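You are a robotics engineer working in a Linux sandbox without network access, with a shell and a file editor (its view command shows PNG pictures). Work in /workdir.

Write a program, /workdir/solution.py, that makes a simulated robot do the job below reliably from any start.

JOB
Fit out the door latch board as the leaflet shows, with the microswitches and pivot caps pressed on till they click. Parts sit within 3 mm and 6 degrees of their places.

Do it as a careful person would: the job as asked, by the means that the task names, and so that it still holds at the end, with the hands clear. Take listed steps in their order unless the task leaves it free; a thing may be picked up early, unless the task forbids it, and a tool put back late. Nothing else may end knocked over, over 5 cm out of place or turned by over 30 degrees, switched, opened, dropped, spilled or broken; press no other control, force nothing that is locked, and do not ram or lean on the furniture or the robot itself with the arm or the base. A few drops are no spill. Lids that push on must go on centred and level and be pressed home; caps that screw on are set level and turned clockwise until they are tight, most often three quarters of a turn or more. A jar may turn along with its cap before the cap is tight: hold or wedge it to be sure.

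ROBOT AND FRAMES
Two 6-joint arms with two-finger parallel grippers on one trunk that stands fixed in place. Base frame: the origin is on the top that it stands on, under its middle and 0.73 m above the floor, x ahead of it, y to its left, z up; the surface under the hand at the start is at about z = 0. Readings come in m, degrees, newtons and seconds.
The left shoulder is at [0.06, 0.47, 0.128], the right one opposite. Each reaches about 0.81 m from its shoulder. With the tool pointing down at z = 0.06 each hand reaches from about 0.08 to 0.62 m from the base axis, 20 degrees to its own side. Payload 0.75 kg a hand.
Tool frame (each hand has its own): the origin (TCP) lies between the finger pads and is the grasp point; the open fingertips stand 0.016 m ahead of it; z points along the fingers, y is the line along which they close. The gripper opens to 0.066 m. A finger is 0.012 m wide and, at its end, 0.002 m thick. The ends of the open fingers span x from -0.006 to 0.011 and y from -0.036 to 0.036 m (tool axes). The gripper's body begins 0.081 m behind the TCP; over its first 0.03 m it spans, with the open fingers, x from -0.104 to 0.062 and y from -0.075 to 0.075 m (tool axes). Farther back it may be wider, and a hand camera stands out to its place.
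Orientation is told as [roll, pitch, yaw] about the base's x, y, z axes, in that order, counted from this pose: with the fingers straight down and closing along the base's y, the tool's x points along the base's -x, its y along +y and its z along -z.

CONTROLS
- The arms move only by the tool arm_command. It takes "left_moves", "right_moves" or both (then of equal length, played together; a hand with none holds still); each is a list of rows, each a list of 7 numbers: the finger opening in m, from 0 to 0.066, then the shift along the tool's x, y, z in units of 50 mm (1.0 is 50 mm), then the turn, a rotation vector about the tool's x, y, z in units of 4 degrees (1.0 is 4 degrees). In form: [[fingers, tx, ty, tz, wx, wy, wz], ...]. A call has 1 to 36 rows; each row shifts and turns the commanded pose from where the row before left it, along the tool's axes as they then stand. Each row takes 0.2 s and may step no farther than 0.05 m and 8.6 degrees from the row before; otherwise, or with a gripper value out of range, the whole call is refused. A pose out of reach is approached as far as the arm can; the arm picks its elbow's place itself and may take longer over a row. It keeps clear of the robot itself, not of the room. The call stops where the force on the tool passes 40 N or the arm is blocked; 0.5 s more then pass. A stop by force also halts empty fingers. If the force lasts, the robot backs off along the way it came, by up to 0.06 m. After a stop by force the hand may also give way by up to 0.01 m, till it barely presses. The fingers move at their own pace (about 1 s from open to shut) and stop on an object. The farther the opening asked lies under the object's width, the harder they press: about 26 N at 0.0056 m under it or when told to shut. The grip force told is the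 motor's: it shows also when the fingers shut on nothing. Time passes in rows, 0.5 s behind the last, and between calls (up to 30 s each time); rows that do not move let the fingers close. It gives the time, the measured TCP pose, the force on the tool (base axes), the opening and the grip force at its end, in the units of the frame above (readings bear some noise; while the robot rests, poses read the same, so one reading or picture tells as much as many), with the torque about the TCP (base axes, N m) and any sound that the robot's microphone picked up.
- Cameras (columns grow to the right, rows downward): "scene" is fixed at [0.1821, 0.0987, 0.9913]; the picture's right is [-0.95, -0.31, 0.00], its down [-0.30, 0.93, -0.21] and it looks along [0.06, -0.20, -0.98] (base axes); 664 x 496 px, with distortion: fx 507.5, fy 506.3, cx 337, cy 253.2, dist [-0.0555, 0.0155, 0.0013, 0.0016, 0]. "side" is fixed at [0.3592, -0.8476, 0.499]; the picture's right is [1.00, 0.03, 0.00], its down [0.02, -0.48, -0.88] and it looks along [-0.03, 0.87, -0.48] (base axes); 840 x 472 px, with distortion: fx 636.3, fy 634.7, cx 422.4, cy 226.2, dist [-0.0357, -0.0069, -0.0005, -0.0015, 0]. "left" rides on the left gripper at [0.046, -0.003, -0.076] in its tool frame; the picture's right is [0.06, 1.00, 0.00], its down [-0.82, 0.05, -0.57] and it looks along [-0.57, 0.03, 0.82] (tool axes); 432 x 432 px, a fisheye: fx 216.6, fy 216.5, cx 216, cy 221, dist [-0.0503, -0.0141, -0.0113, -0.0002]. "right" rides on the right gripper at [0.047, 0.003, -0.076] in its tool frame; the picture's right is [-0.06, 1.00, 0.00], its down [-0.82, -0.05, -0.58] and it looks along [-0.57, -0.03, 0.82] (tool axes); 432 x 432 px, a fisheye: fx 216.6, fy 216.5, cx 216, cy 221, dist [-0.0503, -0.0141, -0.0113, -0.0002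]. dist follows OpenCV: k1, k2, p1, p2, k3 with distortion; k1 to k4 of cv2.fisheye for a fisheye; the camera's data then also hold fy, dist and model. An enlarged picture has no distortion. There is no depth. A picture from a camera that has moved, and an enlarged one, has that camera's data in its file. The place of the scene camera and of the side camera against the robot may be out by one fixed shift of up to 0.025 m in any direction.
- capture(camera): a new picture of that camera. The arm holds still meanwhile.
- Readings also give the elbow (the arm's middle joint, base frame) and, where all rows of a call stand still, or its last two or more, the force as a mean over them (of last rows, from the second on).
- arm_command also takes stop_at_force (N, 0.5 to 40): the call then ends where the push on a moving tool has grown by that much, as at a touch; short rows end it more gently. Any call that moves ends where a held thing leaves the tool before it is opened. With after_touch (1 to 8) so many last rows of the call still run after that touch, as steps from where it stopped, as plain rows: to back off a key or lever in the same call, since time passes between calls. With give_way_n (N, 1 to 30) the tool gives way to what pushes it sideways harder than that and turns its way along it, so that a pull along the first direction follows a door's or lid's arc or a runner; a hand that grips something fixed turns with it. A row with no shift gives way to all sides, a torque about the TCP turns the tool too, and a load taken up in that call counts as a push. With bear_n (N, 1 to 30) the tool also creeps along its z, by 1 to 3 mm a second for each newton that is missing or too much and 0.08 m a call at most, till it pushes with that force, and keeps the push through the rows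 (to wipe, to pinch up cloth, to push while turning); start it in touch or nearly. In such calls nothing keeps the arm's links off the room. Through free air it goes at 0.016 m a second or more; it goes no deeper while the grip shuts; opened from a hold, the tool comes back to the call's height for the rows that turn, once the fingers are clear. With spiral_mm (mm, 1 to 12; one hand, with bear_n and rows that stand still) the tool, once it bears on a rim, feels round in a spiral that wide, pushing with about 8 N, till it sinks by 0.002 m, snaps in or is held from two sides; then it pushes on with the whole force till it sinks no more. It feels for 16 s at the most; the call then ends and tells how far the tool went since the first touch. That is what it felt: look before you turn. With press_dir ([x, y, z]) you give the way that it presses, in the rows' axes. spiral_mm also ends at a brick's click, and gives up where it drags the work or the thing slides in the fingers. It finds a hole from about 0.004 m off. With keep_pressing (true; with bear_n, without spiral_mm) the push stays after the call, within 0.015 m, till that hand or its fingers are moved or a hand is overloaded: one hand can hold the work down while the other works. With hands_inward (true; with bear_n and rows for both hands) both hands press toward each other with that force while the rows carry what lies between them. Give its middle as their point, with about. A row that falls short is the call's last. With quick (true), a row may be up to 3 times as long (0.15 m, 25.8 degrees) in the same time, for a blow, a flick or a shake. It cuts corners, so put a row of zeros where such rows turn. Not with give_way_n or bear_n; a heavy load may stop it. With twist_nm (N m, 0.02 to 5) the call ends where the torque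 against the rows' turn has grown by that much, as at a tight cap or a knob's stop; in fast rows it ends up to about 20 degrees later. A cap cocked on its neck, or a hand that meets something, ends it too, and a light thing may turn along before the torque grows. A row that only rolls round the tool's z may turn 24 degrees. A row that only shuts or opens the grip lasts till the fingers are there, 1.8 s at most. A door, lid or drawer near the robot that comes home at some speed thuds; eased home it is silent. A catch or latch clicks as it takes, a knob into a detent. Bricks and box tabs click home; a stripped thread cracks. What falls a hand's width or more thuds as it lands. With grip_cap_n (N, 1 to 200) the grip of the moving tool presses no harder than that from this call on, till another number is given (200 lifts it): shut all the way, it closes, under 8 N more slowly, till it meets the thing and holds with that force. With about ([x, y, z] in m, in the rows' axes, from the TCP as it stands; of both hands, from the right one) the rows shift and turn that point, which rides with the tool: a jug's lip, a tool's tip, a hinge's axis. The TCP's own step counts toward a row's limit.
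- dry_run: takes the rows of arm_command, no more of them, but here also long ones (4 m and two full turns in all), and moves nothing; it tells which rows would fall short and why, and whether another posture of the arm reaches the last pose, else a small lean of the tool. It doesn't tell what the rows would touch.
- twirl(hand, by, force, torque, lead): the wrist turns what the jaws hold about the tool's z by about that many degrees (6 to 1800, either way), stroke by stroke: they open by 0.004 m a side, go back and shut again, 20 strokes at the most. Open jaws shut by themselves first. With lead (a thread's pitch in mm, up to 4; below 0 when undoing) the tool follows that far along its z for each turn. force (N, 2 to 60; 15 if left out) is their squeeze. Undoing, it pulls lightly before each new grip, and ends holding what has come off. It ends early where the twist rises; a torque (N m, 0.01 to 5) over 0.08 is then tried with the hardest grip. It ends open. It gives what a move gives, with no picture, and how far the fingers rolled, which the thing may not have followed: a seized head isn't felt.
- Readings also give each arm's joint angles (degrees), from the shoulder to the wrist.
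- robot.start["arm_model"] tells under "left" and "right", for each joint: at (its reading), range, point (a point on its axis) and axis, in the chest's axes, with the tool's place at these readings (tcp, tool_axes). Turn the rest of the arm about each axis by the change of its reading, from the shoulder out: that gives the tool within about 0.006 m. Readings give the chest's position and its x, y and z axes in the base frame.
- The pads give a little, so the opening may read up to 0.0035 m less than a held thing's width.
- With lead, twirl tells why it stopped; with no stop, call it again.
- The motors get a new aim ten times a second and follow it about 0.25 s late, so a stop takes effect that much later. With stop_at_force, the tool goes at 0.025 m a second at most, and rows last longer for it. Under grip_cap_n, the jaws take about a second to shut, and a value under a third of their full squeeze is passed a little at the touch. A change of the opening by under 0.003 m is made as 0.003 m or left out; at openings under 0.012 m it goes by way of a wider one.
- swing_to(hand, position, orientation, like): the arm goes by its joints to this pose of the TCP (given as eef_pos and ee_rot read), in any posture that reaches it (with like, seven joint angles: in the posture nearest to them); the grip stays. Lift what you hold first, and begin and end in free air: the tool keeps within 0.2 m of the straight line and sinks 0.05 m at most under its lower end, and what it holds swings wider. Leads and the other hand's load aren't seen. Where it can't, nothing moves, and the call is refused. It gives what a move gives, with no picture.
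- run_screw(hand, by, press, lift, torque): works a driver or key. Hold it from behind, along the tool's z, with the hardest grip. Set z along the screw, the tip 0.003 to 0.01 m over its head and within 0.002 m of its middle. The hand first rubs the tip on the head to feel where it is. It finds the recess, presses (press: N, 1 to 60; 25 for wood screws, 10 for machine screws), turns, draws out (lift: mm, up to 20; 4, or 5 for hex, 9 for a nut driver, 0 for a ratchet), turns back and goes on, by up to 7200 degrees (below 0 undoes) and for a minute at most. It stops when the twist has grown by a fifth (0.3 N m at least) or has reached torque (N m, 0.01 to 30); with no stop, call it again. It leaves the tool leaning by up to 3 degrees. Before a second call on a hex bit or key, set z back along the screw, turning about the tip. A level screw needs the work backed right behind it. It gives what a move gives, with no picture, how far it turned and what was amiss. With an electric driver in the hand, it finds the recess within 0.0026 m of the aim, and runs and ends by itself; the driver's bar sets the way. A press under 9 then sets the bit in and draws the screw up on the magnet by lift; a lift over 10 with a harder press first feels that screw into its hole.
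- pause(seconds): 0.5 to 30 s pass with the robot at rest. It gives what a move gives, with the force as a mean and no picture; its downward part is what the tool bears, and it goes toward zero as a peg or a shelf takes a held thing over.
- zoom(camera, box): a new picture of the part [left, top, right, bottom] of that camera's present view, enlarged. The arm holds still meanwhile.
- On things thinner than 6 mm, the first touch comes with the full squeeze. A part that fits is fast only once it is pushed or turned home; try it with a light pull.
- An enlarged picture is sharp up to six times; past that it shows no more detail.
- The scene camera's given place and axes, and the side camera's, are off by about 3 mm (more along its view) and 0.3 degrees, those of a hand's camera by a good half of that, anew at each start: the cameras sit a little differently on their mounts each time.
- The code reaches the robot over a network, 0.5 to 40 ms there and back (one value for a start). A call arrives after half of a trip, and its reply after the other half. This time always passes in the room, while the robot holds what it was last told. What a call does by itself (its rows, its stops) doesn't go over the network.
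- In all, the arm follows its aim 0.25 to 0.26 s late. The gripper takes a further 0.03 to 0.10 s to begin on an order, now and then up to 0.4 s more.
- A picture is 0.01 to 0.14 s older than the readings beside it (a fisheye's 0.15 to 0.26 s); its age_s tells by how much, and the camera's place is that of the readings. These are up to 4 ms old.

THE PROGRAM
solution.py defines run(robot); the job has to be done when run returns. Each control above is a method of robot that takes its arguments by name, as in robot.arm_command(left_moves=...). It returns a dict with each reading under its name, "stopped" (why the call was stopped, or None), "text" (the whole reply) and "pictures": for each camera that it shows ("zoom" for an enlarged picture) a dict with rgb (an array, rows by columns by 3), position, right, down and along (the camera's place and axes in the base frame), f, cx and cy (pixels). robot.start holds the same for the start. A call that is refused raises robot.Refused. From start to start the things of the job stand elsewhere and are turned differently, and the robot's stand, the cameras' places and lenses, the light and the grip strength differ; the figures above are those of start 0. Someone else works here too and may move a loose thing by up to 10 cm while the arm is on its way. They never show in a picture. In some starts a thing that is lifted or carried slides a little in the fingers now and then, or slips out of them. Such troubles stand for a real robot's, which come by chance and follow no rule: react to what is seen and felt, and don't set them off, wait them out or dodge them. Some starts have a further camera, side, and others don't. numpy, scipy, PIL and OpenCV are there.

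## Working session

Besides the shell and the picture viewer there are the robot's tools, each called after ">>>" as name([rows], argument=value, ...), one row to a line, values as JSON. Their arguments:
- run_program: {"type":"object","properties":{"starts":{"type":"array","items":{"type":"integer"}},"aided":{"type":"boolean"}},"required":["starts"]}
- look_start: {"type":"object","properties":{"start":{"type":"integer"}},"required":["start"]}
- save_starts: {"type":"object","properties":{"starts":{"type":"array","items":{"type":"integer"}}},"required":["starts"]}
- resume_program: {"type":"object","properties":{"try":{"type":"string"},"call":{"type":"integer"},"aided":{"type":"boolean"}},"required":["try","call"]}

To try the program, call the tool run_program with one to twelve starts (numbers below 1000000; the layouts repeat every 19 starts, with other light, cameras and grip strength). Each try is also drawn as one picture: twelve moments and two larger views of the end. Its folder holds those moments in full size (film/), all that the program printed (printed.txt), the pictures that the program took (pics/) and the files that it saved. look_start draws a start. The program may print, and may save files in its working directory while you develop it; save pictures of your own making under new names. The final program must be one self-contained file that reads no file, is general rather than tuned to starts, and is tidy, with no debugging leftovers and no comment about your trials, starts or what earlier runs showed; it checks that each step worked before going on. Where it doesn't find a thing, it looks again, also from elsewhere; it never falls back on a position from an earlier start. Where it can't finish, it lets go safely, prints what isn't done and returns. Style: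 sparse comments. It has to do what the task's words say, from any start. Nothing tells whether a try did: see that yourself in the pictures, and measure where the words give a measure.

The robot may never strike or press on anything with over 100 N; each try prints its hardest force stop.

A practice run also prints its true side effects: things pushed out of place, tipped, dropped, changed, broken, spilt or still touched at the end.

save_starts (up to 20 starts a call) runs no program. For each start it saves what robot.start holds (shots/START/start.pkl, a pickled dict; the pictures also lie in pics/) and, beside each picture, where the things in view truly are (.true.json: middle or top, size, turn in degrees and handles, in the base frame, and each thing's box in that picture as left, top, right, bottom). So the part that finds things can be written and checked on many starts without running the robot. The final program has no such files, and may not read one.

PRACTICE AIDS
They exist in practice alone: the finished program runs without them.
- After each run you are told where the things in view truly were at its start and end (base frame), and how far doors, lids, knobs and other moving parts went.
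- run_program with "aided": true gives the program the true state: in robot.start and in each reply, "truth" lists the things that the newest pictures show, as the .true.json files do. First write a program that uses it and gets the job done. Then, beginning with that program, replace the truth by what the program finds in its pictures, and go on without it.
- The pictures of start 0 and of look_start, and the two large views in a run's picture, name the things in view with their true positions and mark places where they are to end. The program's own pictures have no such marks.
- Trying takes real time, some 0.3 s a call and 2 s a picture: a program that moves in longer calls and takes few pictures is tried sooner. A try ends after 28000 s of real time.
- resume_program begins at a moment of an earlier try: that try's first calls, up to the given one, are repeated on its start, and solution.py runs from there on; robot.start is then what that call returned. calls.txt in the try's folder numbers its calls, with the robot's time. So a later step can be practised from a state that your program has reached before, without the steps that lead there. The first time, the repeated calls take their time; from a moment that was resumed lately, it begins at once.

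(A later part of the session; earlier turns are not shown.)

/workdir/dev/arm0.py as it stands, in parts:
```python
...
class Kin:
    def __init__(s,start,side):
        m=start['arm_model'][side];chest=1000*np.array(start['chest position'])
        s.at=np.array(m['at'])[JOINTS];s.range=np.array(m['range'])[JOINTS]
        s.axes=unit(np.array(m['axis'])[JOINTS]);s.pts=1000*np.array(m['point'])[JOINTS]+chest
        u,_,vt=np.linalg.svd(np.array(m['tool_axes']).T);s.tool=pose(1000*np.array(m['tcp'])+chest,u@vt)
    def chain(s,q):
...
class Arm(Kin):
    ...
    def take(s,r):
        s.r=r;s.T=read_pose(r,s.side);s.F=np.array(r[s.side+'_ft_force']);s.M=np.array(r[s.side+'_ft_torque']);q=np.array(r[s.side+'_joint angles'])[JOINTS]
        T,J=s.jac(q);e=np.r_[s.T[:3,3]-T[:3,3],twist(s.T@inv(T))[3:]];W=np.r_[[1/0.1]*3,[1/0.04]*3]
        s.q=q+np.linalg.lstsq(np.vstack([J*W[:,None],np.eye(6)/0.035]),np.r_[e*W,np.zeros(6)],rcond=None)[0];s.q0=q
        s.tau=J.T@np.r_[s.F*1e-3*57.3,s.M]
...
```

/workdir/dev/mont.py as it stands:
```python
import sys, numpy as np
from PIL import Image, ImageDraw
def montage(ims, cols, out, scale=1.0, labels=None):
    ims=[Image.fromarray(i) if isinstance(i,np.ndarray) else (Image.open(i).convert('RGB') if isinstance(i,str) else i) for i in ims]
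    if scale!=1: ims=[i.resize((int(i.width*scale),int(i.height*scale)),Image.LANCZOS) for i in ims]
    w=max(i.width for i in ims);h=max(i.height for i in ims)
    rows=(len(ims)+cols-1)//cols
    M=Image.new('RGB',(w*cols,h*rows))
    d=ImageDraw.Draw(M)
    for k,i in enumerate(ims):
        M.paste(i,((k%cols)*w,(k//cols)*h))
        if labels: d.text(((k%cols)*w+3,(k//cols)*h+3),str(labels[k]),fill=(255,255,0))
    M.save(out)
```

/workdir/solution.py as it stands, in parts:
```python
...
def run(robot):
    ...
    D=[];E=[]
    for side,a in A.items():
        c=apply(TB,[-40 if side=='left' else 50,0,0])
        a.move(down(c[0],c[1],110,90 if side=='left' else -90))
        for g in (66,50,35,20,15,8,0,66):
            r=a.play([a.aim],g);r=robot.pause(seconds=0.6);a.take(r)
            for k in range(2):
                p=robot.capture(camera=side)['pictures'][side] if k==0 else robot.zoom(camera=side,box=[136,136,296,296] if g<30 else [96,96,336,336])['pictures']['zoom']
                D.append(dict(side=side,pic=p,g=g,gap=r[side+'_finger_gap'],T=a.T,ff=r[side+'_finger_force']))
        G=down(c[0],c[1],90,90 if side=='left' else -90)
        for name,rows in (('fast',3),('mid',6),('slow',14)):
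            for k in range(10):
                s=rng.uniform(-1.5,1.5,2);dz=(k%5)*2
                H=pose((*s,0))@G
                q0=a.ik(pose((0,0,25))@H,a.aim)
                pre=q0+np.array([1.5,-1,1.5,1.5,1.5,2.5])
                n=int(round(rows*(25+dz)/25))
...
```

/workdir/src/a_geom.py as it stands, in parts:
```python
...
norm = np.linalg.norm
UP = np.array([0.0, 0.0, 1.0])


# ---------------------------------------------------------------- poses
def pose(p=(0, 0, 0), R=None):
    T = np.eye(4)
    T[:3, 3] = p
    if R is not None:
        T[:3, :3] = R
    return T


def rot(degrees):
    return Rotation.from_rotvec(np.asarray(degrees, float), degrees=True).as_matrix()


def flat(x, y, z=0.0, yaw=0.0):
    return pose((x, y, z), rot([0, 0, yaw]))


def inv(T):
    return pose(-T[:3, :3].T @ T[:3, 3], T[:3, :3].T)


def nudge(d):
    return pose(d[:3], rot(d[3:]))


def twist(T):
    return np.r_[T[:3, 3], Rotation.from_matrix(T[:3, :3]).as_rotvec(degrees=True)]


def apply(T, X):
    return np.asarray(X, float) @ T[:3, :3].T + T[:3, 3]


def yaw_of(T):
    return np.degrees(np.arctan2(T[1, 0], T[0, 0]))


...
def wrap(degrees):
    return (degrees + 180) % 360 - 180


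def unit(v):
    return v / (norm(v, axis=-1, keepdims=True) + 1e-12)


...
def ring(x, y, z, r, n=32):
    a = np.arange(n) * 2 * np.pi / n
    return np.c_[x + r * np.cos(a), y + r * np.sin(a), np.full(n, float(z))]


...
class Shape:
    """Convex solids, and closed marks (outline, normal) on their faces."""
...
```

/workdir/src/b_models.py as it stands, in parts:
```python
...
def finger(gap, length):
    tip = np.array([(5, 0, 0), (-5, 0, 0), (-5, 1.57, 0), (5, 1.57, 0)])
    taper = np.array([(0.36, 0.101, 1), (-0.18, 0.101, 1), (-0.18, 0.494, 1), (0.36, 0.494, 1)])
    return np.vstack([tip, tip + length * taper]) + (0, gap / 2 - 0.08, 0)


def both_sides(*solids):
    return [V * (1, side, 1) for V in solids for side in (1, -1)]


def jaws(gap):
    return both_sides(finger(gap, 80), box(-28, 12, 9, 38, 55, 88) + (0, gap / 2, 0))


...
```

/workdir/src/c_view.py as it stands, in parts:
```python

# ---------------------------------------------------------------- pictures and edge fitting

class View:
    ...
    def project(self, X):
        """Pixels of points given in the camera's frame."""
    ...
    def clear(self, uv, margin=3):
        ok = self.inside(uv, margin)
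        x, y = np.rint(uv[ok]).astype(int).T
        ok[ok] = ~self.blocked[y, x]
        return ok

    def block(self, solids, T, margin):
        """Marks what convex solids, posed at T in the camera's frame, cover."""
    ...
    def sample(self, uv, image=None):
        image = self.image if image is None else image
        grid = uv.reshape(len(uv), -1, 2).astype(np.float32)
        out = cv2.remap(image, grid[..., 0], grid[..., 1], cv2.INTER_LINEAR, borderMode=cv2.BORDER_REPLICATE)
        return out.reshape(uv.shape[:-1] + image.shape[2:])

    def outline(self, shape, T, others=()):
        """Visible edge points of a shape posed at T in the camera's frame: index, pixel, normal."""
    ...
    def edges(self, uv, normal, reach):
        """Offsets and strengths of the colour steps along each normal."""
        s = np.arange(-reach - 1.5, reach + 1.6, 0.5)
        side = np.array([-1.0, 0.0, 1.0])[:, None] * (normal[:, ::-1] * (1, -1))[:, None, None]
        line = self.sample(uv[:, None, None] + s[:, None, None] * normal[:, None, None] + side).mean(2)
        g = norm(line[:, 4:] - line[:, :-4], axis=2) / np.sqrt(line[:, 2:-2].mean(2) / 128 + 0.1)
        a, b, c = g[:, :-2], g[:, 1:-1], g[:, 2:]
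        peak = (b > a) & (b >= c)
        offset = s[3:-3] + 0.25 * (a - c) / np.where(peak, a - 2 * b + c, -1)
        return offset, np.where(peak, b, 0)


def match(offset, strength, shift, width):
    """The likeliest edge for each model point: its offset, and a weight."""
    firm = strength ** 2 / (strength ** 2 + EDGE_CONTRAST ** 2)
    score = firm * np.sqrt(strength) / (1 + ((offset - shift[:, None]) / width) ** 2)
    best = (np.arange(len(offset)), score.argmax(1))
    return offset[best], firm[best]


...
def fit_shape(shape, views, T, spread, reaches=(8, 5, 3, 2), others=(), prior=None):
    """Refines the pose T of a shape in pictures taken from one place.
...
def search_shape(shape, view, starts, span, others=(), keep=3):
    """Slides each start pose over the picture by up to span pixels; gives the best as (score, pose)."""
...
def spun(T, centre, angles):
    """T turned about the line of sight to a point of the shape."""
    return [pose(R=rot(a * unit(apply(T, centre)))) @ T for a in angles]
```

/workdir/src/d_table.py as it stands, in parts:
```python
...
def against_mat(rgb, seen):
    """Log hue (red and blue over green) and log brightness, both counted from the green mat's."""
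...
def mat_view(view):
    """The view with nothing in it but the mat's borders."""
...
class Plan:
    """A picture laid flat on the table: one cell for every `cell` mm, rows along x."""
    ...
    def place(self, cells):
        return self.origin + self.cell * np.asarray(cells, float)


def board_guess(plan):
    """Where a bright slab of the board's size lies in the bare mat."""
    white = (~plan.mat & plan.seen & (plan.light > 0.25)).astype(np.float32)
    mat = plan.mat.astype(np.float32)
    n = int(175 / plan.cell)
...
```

View /workdir/v/a.png

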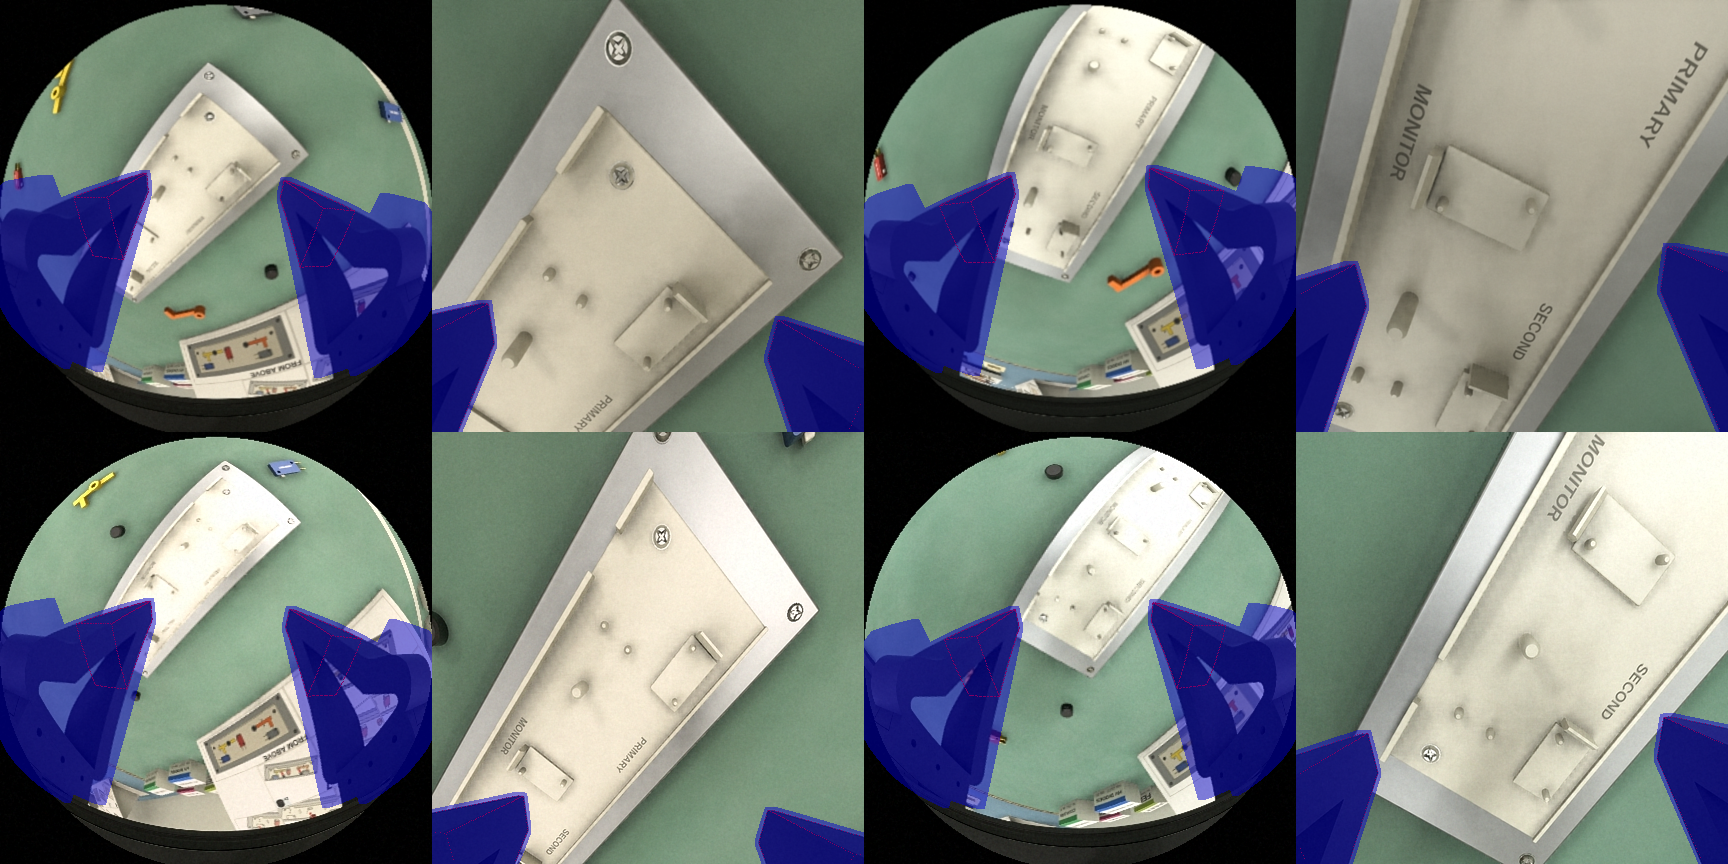

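```bash
cd /workdir; export OMP_NUM_THREADS=1
cat > src/e_arm.py <<'E'


# ---------------------------------------------------------------- arms

class Setback(Exception):
    """A step didn't work out."""


def zoom(robot, camera, lens, X, half):
    """An enlarged view round a point given in the camera's frame."""
    half = np.array([half, half * lens.h / lens.w])
    middle = np.clip(lens.project(X)[0], half, (lens.w, lens.h) - half)
    corners = [int(round(v)) for v in np.r_[middle - half, middle + half]]
    return View(robot.zoom(camera=camera, box=corners)['pictures']['zoom'])


class Arm:
    """One arm. q holds its joint readings, aim the joints it is told, trim what the readings are out by."""

    JOINTS = [0, 1, 3, 4, 5, 6]
    TRIM_SPREAD = np.array([15, 15, 2, 1.3, 1.2, 1, 3, 2, 2, 1, 1, 1, 0.3, 0.3, 0.3])

    def __init__(self, robot, side):
        self.robot, self.side = robot, side
        model, chest = robot.start['arm_model'][side], robot.start['chest position']
        self.zero, self.limits = (np.array(model[key])[self.JOINTS] for key in ('at', 'range'))
        self.axes = unit(np.array(model['axis'])[self.JOINTS])
        self.pivots = 1000 * (np.array(model['point'])[self.JOINTS] + chest)
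        self.flange = pose(1000 * np.add(model['tcp'], chest),
                           Rotation.from_matrix(np.array(model['tool_axes']).T).as_matrix())
        self.trim, self.sightings = np.zeros(15), []
        self.read(robot.start)
        self.aim, self.opening = self.q.copy(), 66.0
        self.lens = View(robot.start['pictures'][side])
        self.mount = inv(self.hand()) @ self.lens.T
        self.rest = flat(self.pivots[0, 0] + 140, 0.915 * self.pivots[0, 1], 235)

    def tool(self, q):
        """The tool's pose as it would read, and its Jacobian (per degree)."""
        T, axes, pivots = np.eye(4), [], []
        for R, axis, pivot in zip(rot(self.axes * (q - self.zero)[:, None]), self.axes, self.pivots):
            axes.append(T[:3, :3] @ axis)
            pivots.append(apply(T, pivot))
            T = T @ pose(pivot - R @ pivot, R)
        T = T @ self.flange
        return T, np.vstack([np.radians(np.cross(axes, T[:3, 3] - pivots)).T, np.transpose(axes)])

    def hand(self, q=None, trim=None):
        q, trim = self.q if q is None else q, self.trim if trim is None else trim
        return pose(trim[:3]) @ self.tool(q + trim[3:9])[0] @ FINGERTIPS @ nudge(trim[9:])

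    def eye(self):
        return self.hand() @ self.mount

    def solve(self, H, near=None):
        """Joint readings that put the hand at H, or None."""
        goal = pose(-self.trim[:3]) @ H @ inv(FINGERTIPS @ nudge(self.trim[9:]))
        q = np.array([45.0, 20, 80, 0, 80, 0]) if near is None else near + self.trim[3:9]
        for _ in range(40):
            T, J = self.tool(q)
            error = offset(T, goal)
            if np.abs(error).max() < 1e-3:
                q = wrap(q - self.trim[3:9])
                inside = (q > self.limits[:, 0] + 2).all() and (q < self.limits[:, 1] - 2).all()
                return q if inside and q[2] > 15 else None
            step = np.linalg.solve(J.T @ J + 1e-4 * np.eye(6), J.T @ error)
            q = q + step * min(1, 20 / np.abs(step[:5]).max())
        return None

    def read(self, reply):
        reading = {key[len(self.side) + 1:]: value for key, value in reply.items() if key.startswith(self.side + '_')}
        R = Rotation.from_euler('xyz', reading['ee_rot'], degrees=True).as_matrix() @ FINGERTIPS[:3, :3]
        q = np.array(reading['joint angles'])[self.JOINTS]
        T, J = self.tool(q)
        weight = np.array([10, 10, 10, 25, 25, 25])
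        error = offset(T, pose(1000 * np.array(reading['eef_pos']), R))
        self.q = q + np.linalg.lstsq(np.vstack([J * weight[:, None], 30 * np.eye(6)]),
                                     np.r_[error * weight, np.zeros(6)], rcond=None)[0]
        self.gap, self.force = 1000 * reading['finger_gap'], np.array(reading['ft_force'])
        self.reply = reply
        return reply

    def play(self, path, opening=None, **options):
        """Runs through joint aims, a row each. Tells whether it got to the end."""
        self.opening = self.opening if opening is None else opening
        for first in range(0, len(path), 36):
            aims = path[first:first + 36]
            poses = [self.tool(q)[0] for q in [self.aim] + aims]
            rows = [[self.opening / 1000] + (twist(inv(A) @ B) / (50, 50, 50, 4, 4, 4)).tolist()
                    for A, B in zip(poses, poses[1:])]
            reply = self.read(self.robot.arm_command(**{self.side + '_moves': rows}, **options))
            if reply['stopped'] or 'out of reach' in reply['text']:
                print('   stop:', reply['stopped'], '|', remarks(reply))  #DEV
                self.aim = self.q.copy()
                return False
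            self.aim = aims[-1]
        return True

    def grip(self, opening):
        self.play([self.aim] * 3, opening)

    def wait(self, seconds):
        return self.read(self.robot.pause(seconds=seconds))

    def line(self, A, B, qa, pace):
        """Joint steps along a straight line from A to B, or None."""
        qb = self.solve(B)
        if qb is None:
            return None
        turn = (qb - qa) @ self.tool(qa)[1][5]
        turn += wrap(yaw_of(B) - yaw_of(A) - turn)
        lean = twist(inv(flat(0, 0, 0, turn) @ A) @ B)[3:]
        n = int(np.ceil(max(norm(B[:3, 3] - A[:3, 3]) / pace, (abs(turn) + norm(lean)) / 7, 1)))
        path = [qa]
        for t in np.arange(1, n + 1) / n:
            q = self.solve(pose((1 - t) * A[:3, 3] + t * B[:3, 3], rot([0, 0, t * turn]) @ A[:3, :3] @ rot(t * lean)), path[-1])
            if q is None or np.abs(q - path[-1]).max() > 60:
                return None
            path.append(q)
        return path[1:]

    def move(self, H, opening=None, pace=25):
        """Tells the hand straight to H; it comes to rest some mm off."""
        path = self.line(self.hand(self.aim), H, self.aim, pace)
        if path is None:
            raise Setback('out of reach')
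        if not self.play(path + path[-1:], opening):
            raise Setback('the arm was stopped')

    def shift(self, H, pace=8, opening=None):
        """Moves the aim by as much as the hand is short of H."""
        path = self.line(self.hand(), H, self.q, pace)
        if path is None:
            raise Setback('out of reach')
        if not self.play([q + self.aim - self.q for q in path + path[-1:]], opening):
            raise Setback('the arm was stopped')

    def settle(self, H, across=1.5, height=1.5, angle=1.0, tries=6):
        """Works the soft joints up to H."""
        for _ in range(tries):
            miss = offset(self.hand(), H)
            if norm(miss[:2]) < across and abs(miss[2]) < height and np.abs(miss[3:]).max() < angle:
                return True
            self.shift(H)
        return False

    def anchor(self):
        """Tells the arm its present aim outright, since stops leave it uncertain."""
        T = self.tool(self.aim)[0]
        angles = Rotation.from_matrix(T[:3, :3] @ FINGERTIPS[:3, :3]).as_euler('xyz', degrees=True)
        self.read(self.robot.swing_to(hand=self.side, position=(T[:3, 3] / 1000).tolist(), orientation=angles.tolist(),
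                                      like=np.insert(self.q, 2, 0).tolist()))

    def look(self, X=None, half=None):
        """A picture, whole or enlarged round a point of the hand's frame, with the fingers blocked out."""
        if X is None:
            view = View(self.robot.capture(camera=self.side)['pictures'][self.side])
        else:
            view = zoom(self.robot, self.side, self.lens, apply(inv(self.mount), X), half)
        view.block(jaws(self.gap), inv(self.mount), 3 if X is None else 5)
        return view

    def find_fingers(self):
        """Places the camera against the open fingertips."""
        views = [self.look(), self.look((0, 0, 8), 95)]
        shape, told = Shape(both_sides(finger(self.gap, 35)), spacing=0.7), inv(self.mount)
        spread = (2, 2, 2, 0.15, 0.15, 0.15)
        for view in views:
            view.blocked[:] = False
        fit = fit_shape(shape, views[:1], told, spread, (10, 8, 5, 3))
        fit = fit_shape(shape, views, fit.T, spread, (5, 3, 2), prior=told)
        print('   fingers', round(fit.quality, 2), twist(inv(told) @ fit.T).round(1))  #DEV
        if fit.quality > 0.45:
            self.mount = inv(fit.T)
        return fit.quality > 0.45

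    def learn(self, eye):
        """Refits the trim, given where the camera truly is now."""
        self.sightings = self.sightings[:8] + self.sightings[8:][-15:] + [(self.q, eye @ inv(self.mount))]

        def misses(trim):
            return np.array([offset(self.hand(q, trim), H) for q, H in self.sightings]) / (0.4, 0.4, 0.4, 0.15, 0.15, 0.15)

        for _ in range(3):
            now = misses(self.trim)
            weight = np.repeat(1 / np.sqrt(1 + (now ** 2).mean(1) / 4), 6)
            J = np.array([(misses(self.trim + d) - now).ravel() for d in 1e-3 * np.eye(15)]).T / 1e-3
            self.trim = self.trim - np.linalg.lstsq(np.vstack([J * weight[:, None], np.diag(1 / self.TRIM_SPREAD)]),
                                                    np.r_[now.ravel() * weight, self.trim / self.TRIM_SPREAD], rcond=None)[0]
        return np.sqrt((misses(self.trim) ** 2).mean(1))
E
python - <<'E'
s=open('/workdir/src/a_geom.py').read()
s=s.replace('''def apply(T, X):''','''def offset(A, B):
    """From pose A to pose B: shift and turn, along the outer axes."""
    return np.r_[B[:3, 3] - A[:3, 3], twist(B @ inv(A))[3:]]


def apply(T, X):''')
s=s.replace('''UP = np.array([0.0, 0.0, 1.0])''','''UP = np.array([0.0, 0.0, 1.0])
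PIXEL_ORIGIN = -0.5
EDGE_CONTRAST = 8.0''')
open('/workdir/src/a_geom.py','w').write(s)
s=open('/workdir/src/c_view.py').read()
s=s.replace("offset","shifts").replace("Offsets and strengths","Places and strengths").replace("its shifts, and a weight","its place, and a weight")
s=s.replace("def match(shifts, strength, shift, width)","def match(shifts, strength, now, width)").replace("(shifts - shift[:, None])","(shifts - now[:, None])")
open('/workdir/src/c_view.py','w').write(s)
E
grep -n "shifts" src/c_view.py; python - <<'E'
import pickle
s=pickle.load(open('/workdir/shots/0/start.pkl','rb'))
print(s.keys()); print(s['arm_model']['left']); print(s['text'][:1500] if 'text' in s else '')
E
```

```text
82:        shifts = s[3:-3] + 0.25 * (a - c) / np.where(peak, a - 2 * b + c, -1)
83:        return shifts, np.where(peak, b, 0)
86:def match(shifts, strength, now, width):
89:    score = firm * np.sqrt(strength) / (1 + ((shifts - now[:, None]) / width) ** 2)
90:    best = (np.arange(len(shifts)), score.argmax(1))
91:    return shifts[best], firm[best]
117:            for view, P, uv, normal, shifts, strength in found:
122:                hit, firm = match(shifts, strength, now, width)
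dict_keys(['stopped', 'text', 't', 'left_eef_pos', 'left_ee_rot', 'left_ft_force', 'left_ft_torque', 'left_finger_gap', 'left_finger_force', 'left_joint angles', 'left_elbow', 'right_eef_pos', 'right_ee_rot', 'right_ft_force', 'right_ft_torque', 'right_finger_gap', 'right_finger_force', 'right_joint angles', 'right_elbow', 'chest position', 'chest axes', 'pictures', 'arm_model'])
{'at': [55.47, 36.52, 0.0, 36.98, 0.12, 107.86, 55.06], 'range': [[-175.0, 175.0], [-104.0, 70.0], [0.0, 0.0], [2.0, 178.0], [-175.0, 175.0], [-105.0, 126.0], [-175.0, 175.0]], 'point': [[0.06, 0.47, -0.048], [0.06, 0.47, 0.0], [0.06, 0.47, 0.0], [0.1883, 0.2835, 0.2057], [0.297, 0.1255, 0.2625], [0.3514, 0.0465, 0.2909], [0.3498, 0.0485, 0.1862]], 'axis': [[0.0, 0.0, -1.0], [0.8238, 0.5669, 0.0], [0.0, 0.0, 0.0], [0.8238, 0.5669, 0.0], [-0.5435, 0.7899, -0.284], [0.8241, 0.5664, -0.002], [0.0151, -0.0185, 0.9997]], 'slides': [False, False, False, False, False, False, False], 'tcp': [0.3484, 0.0502, 0.0912], 'tool_axes': [[-0.9999, 0.0069, 0.0145], [0.0071, 0.9998, 0.0184], [-0.0143, 0.0185, -0.9997]]}
t: 0.0
left_eef_pos: [0.3486, 0.0504, 0.2191]
left_ee_rot: [1.1, 0.8, -0.4]
left_ft_force: [1.3, -1.2, 0.7]
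left_ft_torque: [0.03, 0.02, -0.02]
left_finger_gap: 0.0659
left_finger_force: 0.0
left_joint angles: [55.5, 36.5, 0.0, 37.0, 0.1, 107.9, 55.1]
left_elbow: [0.188, 0.2841, 0.3339]
right_eef_pos: [0.2906, -0.202, 0.2755]
right_ee_rot: [-0.8, 0.8, 0.3]
right_ft_force: [-0.2, -0.3, 0.3]
right_ft_torque: [0.0, 0.0, -0.01]
right_finger_gap: 0.0659
right_finger_force: 0.1
right_joint angles: [49.2, 0.2, 0.0, 80.7, 0.1, 100.2, 48.9]
right_elbow: [0.1, -0.424, 0.4279]
chest position: [0.0, 0.0002, 0.1281]
chest axes: [[1.0, 0.0004, 0.0], [-0.0004, 1.0, 0.0], [0.0, 0.0, 1.0]]
```

```bash
cd /workdir; export OMP_NUM_THREADS=1
cat > src/f_parts.py <<'E'


# ---------------------------------------------------------------- parts

HUES = {'grey': (0.2, 0.15), 'red': (0.9, 0.05), 'blue': (0.05, 0.5), 'orange': (0.76, -0.36),
        'yellow': (0.32, -0.7), 'mat': (0, 0)}


class Part:
    """goal is its pose on the board, place its pose in the room, grip the fingertips' point on it."""

    def __init__(self, name, colour, shape, goal):
        self.name, self.colour, self.shape, self.goal = name, colour, shape, goal
        self.place, self.fitted = None, False
        if shape is SWITCH:
            self.width, self.grip, self.height, self.entry = 18, (2, 0, 4), 11, PIN_TOP - PAD
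            self.face = box(-6, 6, -6, 6, 11, 11)
        elif shape is CAP:
            self.width, self.grip, self.height, self.entry = 15, (0, 0, 4.5), 12, POST_TOP - PLATE - HUB
            self.face = box(-3, 3, -3, 3, 12, 12)
        else:
            self.width, self.grip, self.height, self.entry = 15, (0, 0, 5), HUB, POST_TOP - PLATE
            self.face = np.vstack([box(-22, -14, -1, 1, 7, 7), ring(0, 0, HUB, 5.2, 6)])
        self.turns = range(0, 360, 30) if shape is CAP else (0, 180)

    def hold(self, turn):
        """The hand's pose in the part's frame."""
        return flat(*self.grip, turn)

    def looks_right(self, view, T):
        uv = view.project(apply(T, self.face))
        if not view.clear(uv).any():
            return False
        hue, _ = against_mat(view.image, ~view.blocked)
        hue = np.median(view.sample(uv[view.clear(uv)], hue), axis=0)
        return min(HUES, key=lambda name: norm(hue - HUES[name])) == self.colour


def parts_in_order():
    parts = [Part(f'{colour} microswitch', colour, SWITCH, seat) for colour, seat in SEATS.items()]
    parts += [Part(f'{colour} latch lever', colour, shape, flat(*post, PLATE))
              for colour, shape, post in zip(('orange', 'yellow'), (ORANGE, YELLOW), POSTS)]
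    return parts + [Part(f'{which} pivot cap', 'grey', CAP, flat(*post, PLATE + HUB))
                    for which, post in zip(('first', 'second'), POSTS)]


def blobs(plan, part, board):
    """Middles of the patches that have the part's colour and about its size, likeliest first."""
    nearest = np.argmin([norm(plan.hue - hue, axis=2) for hue in HUES.values()], axis=0)
    mask = plan.seen & (nearest == list(HUES).index(part.colour))
    if part.colour == 'grey':
        dark = plan.seen & (plan.light < -0.55) & (norm(plan.hue, axis=2) < 0.45)
        mask = (mask & (plan.light < 0.45)) | (dark & (part.shape is CAP))
        mask &= ~plan.covered(board, 141, 53)
    k = 2 * int(2.6 / plan.cell) + 1
    mask = cv2.morphologyEx(mask.astype(np.uint8), cv2.MORPH_CLOSE, np.ones((3, 3), np.uint8))
    mask = cv2.morphologyEx(mask, cv2.MORPH_OPEN, np.ones((k, k), np.uint8))
    _, _, stats, middles = cv2.connectedComponentsWithStats(mask)
    size = np.abs(np.log(stats[1:, 4] * plan.cell ** 2 / (220 if part.shape is CAP else 600)))
    return [plan.place(middles[i + 1, ::-1]) for i in np.argsort(size) if size[i] < 1.4]


def fit_lying(part, view, eye, guess, span, any_way=False, slack=1.0):
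    """Fits a part that lies flat, near a guess, in a view from the camera pose eye."""
    centre = pose(part.shape.centre * (1, 1, 0))
    turns = [0] if part.shape is CAP else range(0, 360, 8) if any_way else (-6, 0, 6, 174, 180, 186)
    starts = [inv(eye) @ guess @ centre @ flat(0, 0, 0, turn) @ inv(centre) for turn in turns]
    fits = []
    for _, T in search_shape(part.shape, view, starts, span * view.f[0] / norm(starts[0][:3, 3]), keep=4):
        ray = eye[:3, :3] @ T[:3, 3]
        level = inv(eye) @ flat(*(eye[:3, 3] + ray * (guess[2, 3] - eye[2, 3]) / ray[2]), yaw_of(eye @ T))
        spread = (8, 8, 1.5 * slack, 0.15 * slack, 0.15 * slack, 0.01 if part.shape is CAP else 8)
        fits.append(fit_shape(part.shape, [view], level, spread, (10, 7, 5, 3, 2)))
    return max(fits, key=lambda fit: fit.quality, default=Fit(starts[0]))
E
python - <<'E'
s=open('/workdir/src/d_table.py').read()
s=s.replace('''        return self.origin + self.cell * np.asarray(cells, float)
''','''        return self.origin + self.cell * np.asarray(cells, float)

    def covered(self, T, hx, hy):
        """The cells under a rectangle posed at T."""
        X = np.abs((self.place(np.dstack(np.indices(self.seen.shape))) - T[:2, 3]) @ T[:2, :2])
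        return (X[..., 0] < hx) & (X[..., 1] < hy)
''')
open('/workdir/src/d_table.py','w').write(s)
E
cat > dev/core.py <<'E'
import glob,pickle,sys,os
for f in sorted(glob.glob('/workdir/src/[a-y]_*.py')): exec(compile(open(f).read(),f,'exec'))
from mont import montage
from PIL import Image
np.set_printoptions(suppress=True,linewidth=200)
def draw(view,items,scale=2,gamma=1):
    im=cv2.resize((255*(view.rgb/255.)**gamma).astype(np.uint8),None,fx=scale,fy=scale,interpolation=cv2.INTER_CUBIC)
    for it in items:
        shape,T=it[:2];col=it[2] if len(it)>2 else (255,0,0)
        i,uv,n=view.outline(shape,T,it[3] if len(it)>3 else ())
        for u in np.rint((uv+0.5)*scale-0.5).astype(int): im[u[1]:u[1]+1+(scale>1.5),u[0]:u[0]+1+(scale>1.5)]=col
    return im
E
cat > dev/t17.py <<'E'
from core import *
import time
C=pickle.load(open('dev/cal.pkl','rb'))
parts=parts_in_order()
for st in (0,3,9,13,14,17):
    R=pickle.load(open(f'runs/007_start{st}/D.pkl','rb'));D=R['D']
    v=View(D[0]['pic']);o=C[st,'scene'][0];W=o['cam']@o['B'];B=flat(W[0,3],W[1,3],0,yaw_of(W));eye=B@inv(o['B'])
    plan=Plan(v,eye,(20,620,-520,520),1.5)
    for p in parts[:6]:
        bl=blobs(plan,p,B);tr=[d for d in D if d['side']=='scene' and d.get('truth') and d['tag'] in p.name]
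        s=''
        for d in tr:
            c=1000*np.array(d['truth']['centre'][:2]);k=int(np.argmin([norm(b-c) for b in bl]));z=View(d['pic'])
            t0=time.time();f=fit_lying(p,z,eye,flat(*bl[k])@pose(-p.shape.centre*(1,1,0)),12,True,2)
            s+=f' | rank {k} off {(bl[k]-c).round()} q {f.quality:.2f} z {(eye@f.T)[2,3]:.1f} yaw {wrap(yaw_of(eye@f.T)-d["truth"]["yaw"]):.0f} {p.looks_right(z,f.T)} {time.time()-t0:.1f}s'
        wrong=[]
        for d in D:
            if d['side']=='scene' and d.get('truth') and d['tag'] not in p.name and (p.colour=='grey') and ('cap' in d['tag'] or 'grey' in d['tag']):
                z=View(d['pic']);c=1000*np.array(d['truth']['centre'][:2])
                g=flat(*(c+bl[0]-bl[0]));g[:2,3]=min(blobs(plan,parts[5 if 'cap' in d['tag'] else 0],B),key=lambda b:norm(b-c))
                f=fit_lying(p,z,eye,g@pose(-p.shape.centre*(1,1,0)),12,True,2);wrong.append(round(f.quality,2))
        print(st,p.name,len(bl),s,wrong)
E
python dev/t17.py
```

```text
0 grey microswitch 7  | rank 0 off [-10. -13.] q 0.79 z 2.2 yaw -0 True 0.2s [np.float32(0.17), np.float32(0.21)]
0 red microswitch 4  | rank 0 off [ -7. -15.] q 0.90 z 2.3 yaw 90 True 0.2s []
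0 blue microswitch 2  | rank 0 off [-10. -13.] q 0.93 z 2.3 yaw 0 True 0.2s []
0 orange latch lever 3  | rank 0 off [ -4. -13.] q 0.81 z -0.7 yaw -1 True 0.2s []
0 yellow latch lever 3  | rank 2 off [-5. -5.] q 0.74 z -0.3 yaw -0 True 0.2s []
0 first pivot cap 8  | rank 2 off [-8. -9.] q 0.95 z -1.2 yaw 14 True 0.1s | rank 1 off [-8. -8.] q 0.96 z -1.3 yaw -98 True 0.1s [np.float32(0.28)]
3 grey microswitch 5  | rank 1 off [ 15. -12.] q 0.85 z 1.9 yaw -0 True 0.2s [np.float32(0.23), np.float32(0.18)]
3 red microswitch 3  | rank 0 off [  7. -18.] q 0.98 z 1.4 yaw 90 True 0.2s []
3 blue microswitch 2  | rank 0 off [ 11. -22.] q 0.94 z 2.0 yaw 0 True 0.2s []
3 orange latch lever 3  | rank 0 off [ 12. -20.] q 0.83 z -1.3 yaw 0 True 0.2s []
3 yellow latch lever 5  | rank 1 off [ 15. -18.] q 0.76 z -0.4 yaw -0 True 0.2s []
3 first pivot cap 12  | rank 1 off [ 10. -17.] q 0.94 z -0.7 yaw -16 True 0.1s | rank 0 off [ 10. -16.] q 0.89 z -1.4 yaw -159 True 0.1s [np.float32(0.3)]
9 grey microswitch 4  | rank 0 off [  2. -18.] q 0.87 z 3.0 yaw 0 True 0.2s [np.float32(0.24), np.float32(0.15)]
9 red microswitch 2  | rank 0 off [  8. -17.] q 0.92 z 2.3 yaw 90 True 0.2s []
9 blue microswitch 1  | rank 0 off [  9. -15.] q 0.95 z 2.2 yaw -0 True 0.2s []
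9 orange latch lever 2  | rank 0 off [  8. -15.] q 0.83 z 0.3 yaw -0 True 0.2s []
9 yellow latch lever 3  | rank 0 off [  2. -10.] q 0.84 z -1.4 yaw 0 True 0.2s []
9 first pivot cap 6  | rank 0 off [  6. -13.] q 0.91 z -1.6 yaw -46 True 0.1s | rank 1 off [  5. -12.] q 0.92 z -1.8 yaw -120 True 0.1s [np.float32(0.26)]
13 grey microswitch 9  | rank 1 off [  4. -24.] q 0.87 z 1.7 yaw -1 True 0.2s [np.float32(0.19), np.float32(0.22)]
13 red microswitch 3  | rank 0 off [  1. -18.] q 0.97 z 1.7 yaw 90 True 0.2s []
13 blue microswitch 3  | rank 0 off [  5. -22.] q 0.96 z 1.6 yaw -0 True 0.2s []
13 orange latch lever 3  | rank 0 off [  1. -19.] q 0.70 z -1.7 yaw -0 True 0.2s []
13 yellow latch lever 4  | rank 0 off [  1. -19.] q 0.78 z -1.0 yaw -0 True 0.2s []
13 first pivot cap 9  | rank 0 off [  5. -19.] q 0.94 z -1.3 yaw 113 True 0.1s | rank 5 off [  6. -18.] q 0.96 z -0.7 yaw 112 True 0.1s [np.float32(0.36)]
14 grey microswitch 7  | rank 1 off [-18.  11.] q 0.85 z 1.9 yaw 0 True 0.2s [np.float32(0.28), np.float32(0.25)]
14 red microswitch 4  | rank 0 off [-24.   4.] q 0.85 z 1.6 yaw 90 True 0.2s []
14 blue microswitch 4  | rank 1 off [-17.  10.] q 0.84 z 2.0 yaw 0 True 0.2s []
14 orange latch lever 3  | rank 0 off [-15.   5.] q 0.80 z -0.0 yaw 0 True 0.2s []
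14 yellow latch lever 4  | rank 2 off [-24.   2.] q 0.81 z -1.1 yaw 0 True 0.2s []
14 first pivot cap 13  | rank 0 off [-21.   6.] q 0.93 z -1.2 yaw 15 True 0.1s | rank 1 off [-21.   5.] q 0.91 z -1.4 yaw -143 True 0.1s [np.float32(0.42)]
17 grey microswitch 8  | rank 1 off [-15.  -6.] q 0.93 z 1.7 yaw 0 True 0.2s [np.float32(0.18), np.float32(0.19)]
17 red microswitch 4  | rank 0 off [ -8. -14.] q 0.94 z 1.2 yaw 90 True 0.2s []
17 blue microswitch 2  | rank 0 off [ -7. -14.] q 0.85 z 1.8 yaw 0 True 0.2s []
17 orange latch lever 2  | rank 0 off [-14.  -8.] q 0.72 z -1.1 yaw 1 True 0.2s []
17 yellow latch lever 4  | rank 2 off [-16.  -8.] q 0.65 z -0.9 yaw -0 True 0.2s []
17 first pivot cap 8  | rank 0 off [-10.  -8.] q 0.92 z -1.2 yaw 16 True 0.1s | rank 1 off [-11.  -9.] q 0.96 z -0.7 yaw 1 True 0.1s [np.float32(0.29)]
```

```bash
cd /workdir; export OMP_NUM_THREADS=1
cat > src/g_room.py <<'E'


# ---------------------------------------------------------------- the room, from the scene camera

class Room:
    """The board, the parts and what stands in the way. The table is at z = 0."""

    AREA = (-40, 760, -620, 620)

    def __init__(self, robot):
        self.robot, self.parts = robot, parts_in_order()
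        self.lens = View(robot.start['pictures']['scene'])
        self.eye, self.board, self.tall = self.lens.T, None, None

    def look(self, X=None, half=None):
        if X is None:
            return View(self.robot.capture(camera='scene')['pictures']['scene'])
        return zoom(self.robot, 'scene', self.lens, apply(inv(self.eye), X), half)

    def find_board(self):
        whole = self.look()
        _, guess = board_guess(Plan(whole, self.eye, (0, 640, -480, 480), 4, 15))
        scale = self.lens.f[0] / norm(guess[:3, 3] - self.eye[:3, 3])
        views = [self.look(apply(guess, (x, 0, 15)), half * scale) for x, half in ((0, 220), (-70, 115), (70, 115))]
        border, T = mat_view(views[0]), inv(self.eye) @ guess
        T = search_shape(BOARD_TOP, border, spun(T, BOARD.centre, (-2, 0, 2)), 40)[0][1]
        T = fit_shape(BOARD_TOP, [border], T, (20, 20, 20, 0.3, 0.3, 2), (20, 12, 8, 5)).T
        fit = max((fit_shape(BOARD, views, T @ flat(0, 0, 0, turn), (20, 20, 20, 0.3, 0.3, 2)) for turn in (0, 180)),
                  key=lambda fit: fit.quality)
        print('board', round(fit.quality, 2), twist(self.eye @ fit.T).round(1))  #DEV
        if fit.quality < 0.55:
            return False
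        board = self.eye @ fit.T
        self.eye = pose((0, 0, -board[2, 3])) @ self.eye
        self.board = flat(*board[:2, 3], 0, yaw_of(board))
        self.map_tall(Plan(whole, self.eye, self.AREA, 4, 0))
        return True

    def map_tall(self, plan):
        """Distances to the big things that stand at the far side, such as the leaflet."""
        taken = (~plan.mat & ~plan.covered(self.board, 150, 62)) & ((plan.light > 0.2) | (plan.hue.mean(2) > 0.1) | ~plan.seen)
        taken = cv2.morphologyEx(taken.astype(np.uint8), cv2.MORPH_OPEN, np.ones((11, 11), np.uint8))
        taken[:int((self.board[0, 3] + 60 - self.AREA[0]) / plan.cell)] = 0
        _, labels = cv2.connectedComponents(taken)
        tall = np.isin(labels, [k for k in labels[-1] if k]).astype(np.uint8)
        self.tall = plan.cell * (cv2.distanceTransform(1 - tall, cv2.DIST_L2, 5) - cv2.distanceTransform(tall, cv2.DIST_L2, 5))

    def headroom(self, arm, H):
        """How far the hand's body is from the leaflet, which leans away, and from the robot's own posts."""
        body = apply(H, np.vstack([HOUSING, *both_sides(finger(arm.opening, 60))]))
        cells = np.rint((body[:, :2] - 0.45 * body[:, 2:] * (1, 0) - self.AREA[::2]) / 4).astype(int)
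        leaflet = self.tall[tuple(np.clip(cells, 0, np.subtract(self.tall.shape, 1)).T)].min()
        body = body[:, :2] - arm.trim[:2]
        return min(leaflet, norm(body, axis=1).min() - 45, norm(body - arm.pivots[0, :2], axis=1).min() - 75)

    def elbow_room(self, X, but=None):
        """How far points are from the board and from the loose parts."""
        local = apply(inv(self.board), X)
        gaps = [norm(np.maximum(np.abs(local) - (139, 51, 14), 0), axis=1).min()]
        for part in self.parts:
            if part is not but and part.place is not None and not part.fitted:
                gaps.append(norm(X[:, None] - apply(part.place, part.shape.points[::12]), axis=2).min())
        return min(gaps)

    def find(self, part):
        """Looks the table over for a part."""
        plan = Plan(self.look(), self.eye, self.AREA, 1.5)
        known = [apply(p.place, p.shape.centre)[:2] for p in self.parts if p is not part and p.place is not None]
        spots = [spot for spot in blobs(plan, part, self.board) if all(norm(spot - k) > 12 for k in known)]
        spots.sort(key=lambda spot: norm(spot - self.board[:2, 3]) // 380)
        for spot in spots[:10]:
            view = self.look((*spot, 6), self.lens.w / 12)
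            guess = flat(*spot) @ pose(-part.shape.centre * (1, 1, 0))
            fit = fit_lying(part, view, self.eye, guess, 14, any_way=True, slack=2)
            place = self.eye @ fit.T
            if fit.quality > (0.7 if part.shape is CAP else 0.55) and part.looks_right(view, fit.T):
                if all(norm(apply(place, part.shape.centre)[:2] - k) > 12 for k in known):
                    part.place = flat(*place[:2, 3], 0, yaw_of(place))
                    return True
        part.place = None
        return False
E
cat > src/h_job.py <<'E'


# ---------------------------------------------------------------- the job

SAFE = 62.0


def remarks(reply):
    """What a reply says besides its readings."""
    plain = ('t:', 'left_', 'right_', 'chest ')
    return ' '.join(line for line in reply['text'].splitlines() if not line.startswith(plain))


def at_height(H, z):
    return pose((0, 0, z - H[2, 3])) @ H


class Job:
    def __init__(self, robot):
        self.robot, self.room = robot, Room(robot)
        self.arms = [Arm(robot, side) for side in ('left', 'right')]

    # ------------------------------------------------------------ getting about

    def strain(self, arm, H, heights=(0, 45)):
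        """0 for an easy pose, more near the arm's limits or an obstacle, inf where it can't be."""
        worst = 0.0
        for z in heights:
            q = arm.solve(pose((0, 0, z)) @ H)
            if q is None:
                return np.inf
            worst = max(worst, max(38 - q[2] - arm.trim[5], 0) ** 2 / 100 + max(abs(q[5]) - 150, 0) ** 2 / 100)
        room = self.room.headroom(arm, H)
        return worst + max(25 - room, 0) ** 2 / 100 if room > -8 else np.inf

    def travel(self, arm, H, height=SAFE, opening=None):
        """Up, across and down to H, going round by the arm's own side where the straight way is tight."""
        start = arm.hand(arm.aim)
        if arm.hand()[2, 3] < height - 8:
            arm.move(at_height(start, height + 8), pace=15)
            start = arm.hand(arm.aim)
        end = at_height(H, max(H[2, 3], height + 8))
        need = min(15, self.room.headroom(arm, start) - 3, self.room.headroom(arm, end) - 3)
        routes = [[end]]
        for x, y in itertools.product((270, 330, 210), (0.35, 0.15, 0.55)):
            via = np.array([x, y * arm.pivots[0, 1], (start[2, 3] + end[2, 3]) / 2])
            routes += [[flat(*via, yaw_of(start)), flat(*via, yaw_of(end)), end]]
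            routes += [[flat(*via, yaw_of(T)), end] for T in (start, end)]
        for route in routes:
            path = [arm.aim]
            for A, B in zip([start] + route, route):
                leg = arm.line(A, B, path[-1], 25)
                if leg is None or min(self.room.headroom(arm, arm.hand(q)) for q in leg) < need:
                    break
                path += leg
            else:
                if not arm.play(path[1:] + path[-1:], opening):
                    raise Setback('the arm was stopped on its way')
                if H[2, 3] < end[2, 3]:
                    arm.move(H, pace=15)
                return
        raise Setback('no free way')

    def park(self, arm):
        if norm(arm.hand(arm.aim)[:3, 3] - arm.rest[:3, 3]) > 40:
            self.travel(arm, arm.rest, opening=66)

    # ------------------------------------------------------------ the board, from the hand

    def fitted_parts(self, board):
        return [(p.shape, board @ p.goal, 1.0) for p in self.room.parts if p.fitted]

    def calibrate(self, arm):
        """Learns how far the arm's readings are out, from views of the board."""
        board, records = self.room.board, []
        side = np.sign(apply(inv(board), arm.pivots[0])[0])
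        for x, y, z, wrist in ((50, -25, 120, 0), (80, 0, 95, 60), (30, -10, 80, 120), (90, 10, 75, -50), (40, 0, 80, -100),
                               (70, -20, 150, 20)):
            centre = apply(board, (side * x, y, z))
            outward = np.degrees(np.arctan2(*(centre - arm.pivots[0])[1::-1]))
            choices = [flat(*(centre + t * unit((arm.pivots[0] - centre) * (1, 1, 0))), outward + wrist) for t in (0, 25, 50, 75)]
            self.travel(arm, min(choices, key=lambda H: self.strain(arm, H, (0, 15))), opening=66)
            arm.wait(0.5)
            if not records and not arm.find_fingers():
                continue
            views = [arm.look(), arm.look(apply(inv(arm.hand()), centre * (1, 1, 0) + (0, 0, PLATE)), 95)]
            T = inv(arm.eye()) @ board
            rough = len(records) < 3
            reaches = (70, 50, 35, 20, 12, 8, 5) if not records else (25, 15, 10, 6, 4)
            T = fit_shape(BOARD_TOP, [mat_view(views[0])], T, (20, 20, 20, 4, 4, 4) if rough else (5, 5, 5, 1, 1, 1), reaches).T
            fit = fit_shape(BOARD, views[:1], T, (5, 5, 5, 2, 2, 2), (6, 5, 3, 2))
            close = fit_shape(BOARD, views, fit.T, (2, 2, 2, 1, 1, 1), (5, 3, 2))
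            print('   cal', round(fit.quality, 2), round(close.quality, 2), offset(arm.eye(), board @ inv(close.T)).round(1))  #DEV
            if fit.quality > 0.62:
                records.append(arm.learn(board @ inv(close.T)))
        print('   trim', arm.trim.round(1), records[-1].round(1))  #DEV
        if not records or (records[-1] < 2.5).sum() < 4:
            arm.trim, arm.sightings = np.zeros(15), []
            return False
        return True

    def sight_board(self, arm, views, held=()):
        """The board's pose in the hand's camera."""
        T = inv(arm.eye()) @ self.room.board
        others = self.fitted_parts(T) + list(held)
        fit = fit_shape(BOARD, views[:1], T, (2, 2, 2, 0.5, 0.5, 0.5), (10, 7, 5, 3), others)
        fit = fit_shape(BOARD, views, fit.T, (2, 2, 2, 0.5, 0.5, 0.5), (5, 3, 2), self.fitted_parts(fit.T) + list(held), T)
        print('   board', round(fit.quality, 2), offset(arm.hand(), self.room.board @ inv(fit.T) @ inv(arm.mount)).round(2))  #DEV
        if fit.quality < 0.5:
            raise Setback('the board is not made out')
        return fit.T

    # ------------------------------------------------------------ picking up

    def sight_lying(self, arm, part, span, any_way=False):
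        """Updates a part's place from the hand's camera."""
        centre = apply(inv(arm.hand()) @ part.place, part.shape.centre)
        half = np.clip(230 * (part.shape.radius + span + 4) / norm(centre - arm.mount[:3, 3]), 40, 130)
        view = arm.look(centre, half)
        fit = fit_lying(part, view, arm.eye(), at_height(part.place, 0), span, any_way)
        place = arm.eye() @ fit.T
        print('   lying', round(fit.quality, 2), offset(part.place, place).round(1))  #DEV
        shot('lying', view, [(part.shape, fit.T)])  #DEV
        if fit.quality < 0.5 or not part.looks_right(view, fit.T):
            return False
        part.place = flat(*place[:3, 3], yaw_of(place))
        return True

    def pick(self, arm, part, hold):
        """Takes a part with the hand at hold, in the part's frame. Gives its pose in the hand."""
        def above(z):
            return pose((0, 0, z)) @ part.place @ hold

        opening = part.width + 16
        self.travel(arm, above(45), opening=opening)
        arm.wait(0.5)
        if not self.sight_lying(arm, part, 15):
            raise Setback(f'the {part.name} is not where it was')
        arm.shift(above(20))
        arm.settle(above(18), 1.5, 3, 1.2)
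        if not self.sight_lying(arm, part, 5):
            raise Setback(f'the {part.name} is not where it was')
        arm.shift(above(3), pace=5)
        arm.settle(above(0), 1.5, 1.2, 1.2)
        print('   at grip', offset(arm.hand(), above(0)).round(1), arm.force)  #DEV
        before = inv(arm.hand()) @ part.place
        arm.grip(0)
        print('   gap', arm.gap, remarks(arm.reply))  #DEV
        before[1, 3] = 0
        return before
E
cat > dev/devtools.py <<'E'
from core import *
import core
SHOTS=[0]
def shot(tag,view,items,gamma=1):
    SHOTS[0]+=1;Image.fromarray(draw(view,items,2,gamma)).save(f'o{SHOTS[0]:03d}_{tag}.jpg',quality=88)
core.shot=shot
def save(job,name,**extra):
    r=job.robot;job.robot=job.room.robot=None
    for a in job.arms: a.robot=None
    pickle.dump((job,extra),open(name,'wb'))
    job.robot=job.room.robot=r
    for a in job.arms: a.robot=r
E
cat > solution.py <<'E'
import sys; sys.path.insert(0,'/workdir/dev')
from devtools import *
def run(robot):
    job=Job(robot);room=job.room
    for a in job.arms: a.move(a.rest)
    room.find_board()
    for p in room.parts: print(p.name,room.find(p),twist(p.place).round(1) if p.place is not None else None)
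    for a in job.arms:
        print(a.side,job.calibrate(a));job.park(a)
    D=[]
    for p in room.parts[:6]:
        opts=[(job.strain(a,p.place@p.hold(t)),i,t) for i,a in enumerate(job.arms) for t in p.turns]
        s,i,t=min(opts);a=job.arms[i];print(p.name,a.side,t,s)
        try:
            T=job.pick(a,p,p.hold(t))
            a.shift(pose((0,0,20))@a.hand());a.wait(0.5)
            v=a.look(apply(T,p.shape.centre),45 if p.shape in(CAP,SWITCH) else 85)
            c=search_shape(p.shape,v,spun(inv(a.mount)@T,p.shape.centre,[-3,0,3]),40)
            f=max((fit_shape(p.shape,[v],x[1],(3,3,3,2,2,5),(10,7,5,3,2)) for x in c),key=lambda f:f.quality)
            print('   held',round(f.quality,2),offset(T,a.mount@f.T).round(2),'gap',a.gap);shot('held',v,[(p.shape,f.T)],0.7)
            D.append(dict(name=p.name,view=v,T=T,mount=a.mount,fit=f.T))
            H=p.place@inv(a.mount@f.T)
            a.shift(pose((0,0,3))@H,pace=5);a.settle(H,3,1,2);print('   down',offset(a.hand(),H).round(1),a.force)
            a.grip(p.width+14)
            a.shift(pose((0,0,30))@a.hand());job.sight_lying(a,p,6)
        except Setback as e: print('SETBACK',e)
        job.park(a)
    pickle.dump(D,open('D.pkl','wb'))
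E
```

```text
(no output)
```

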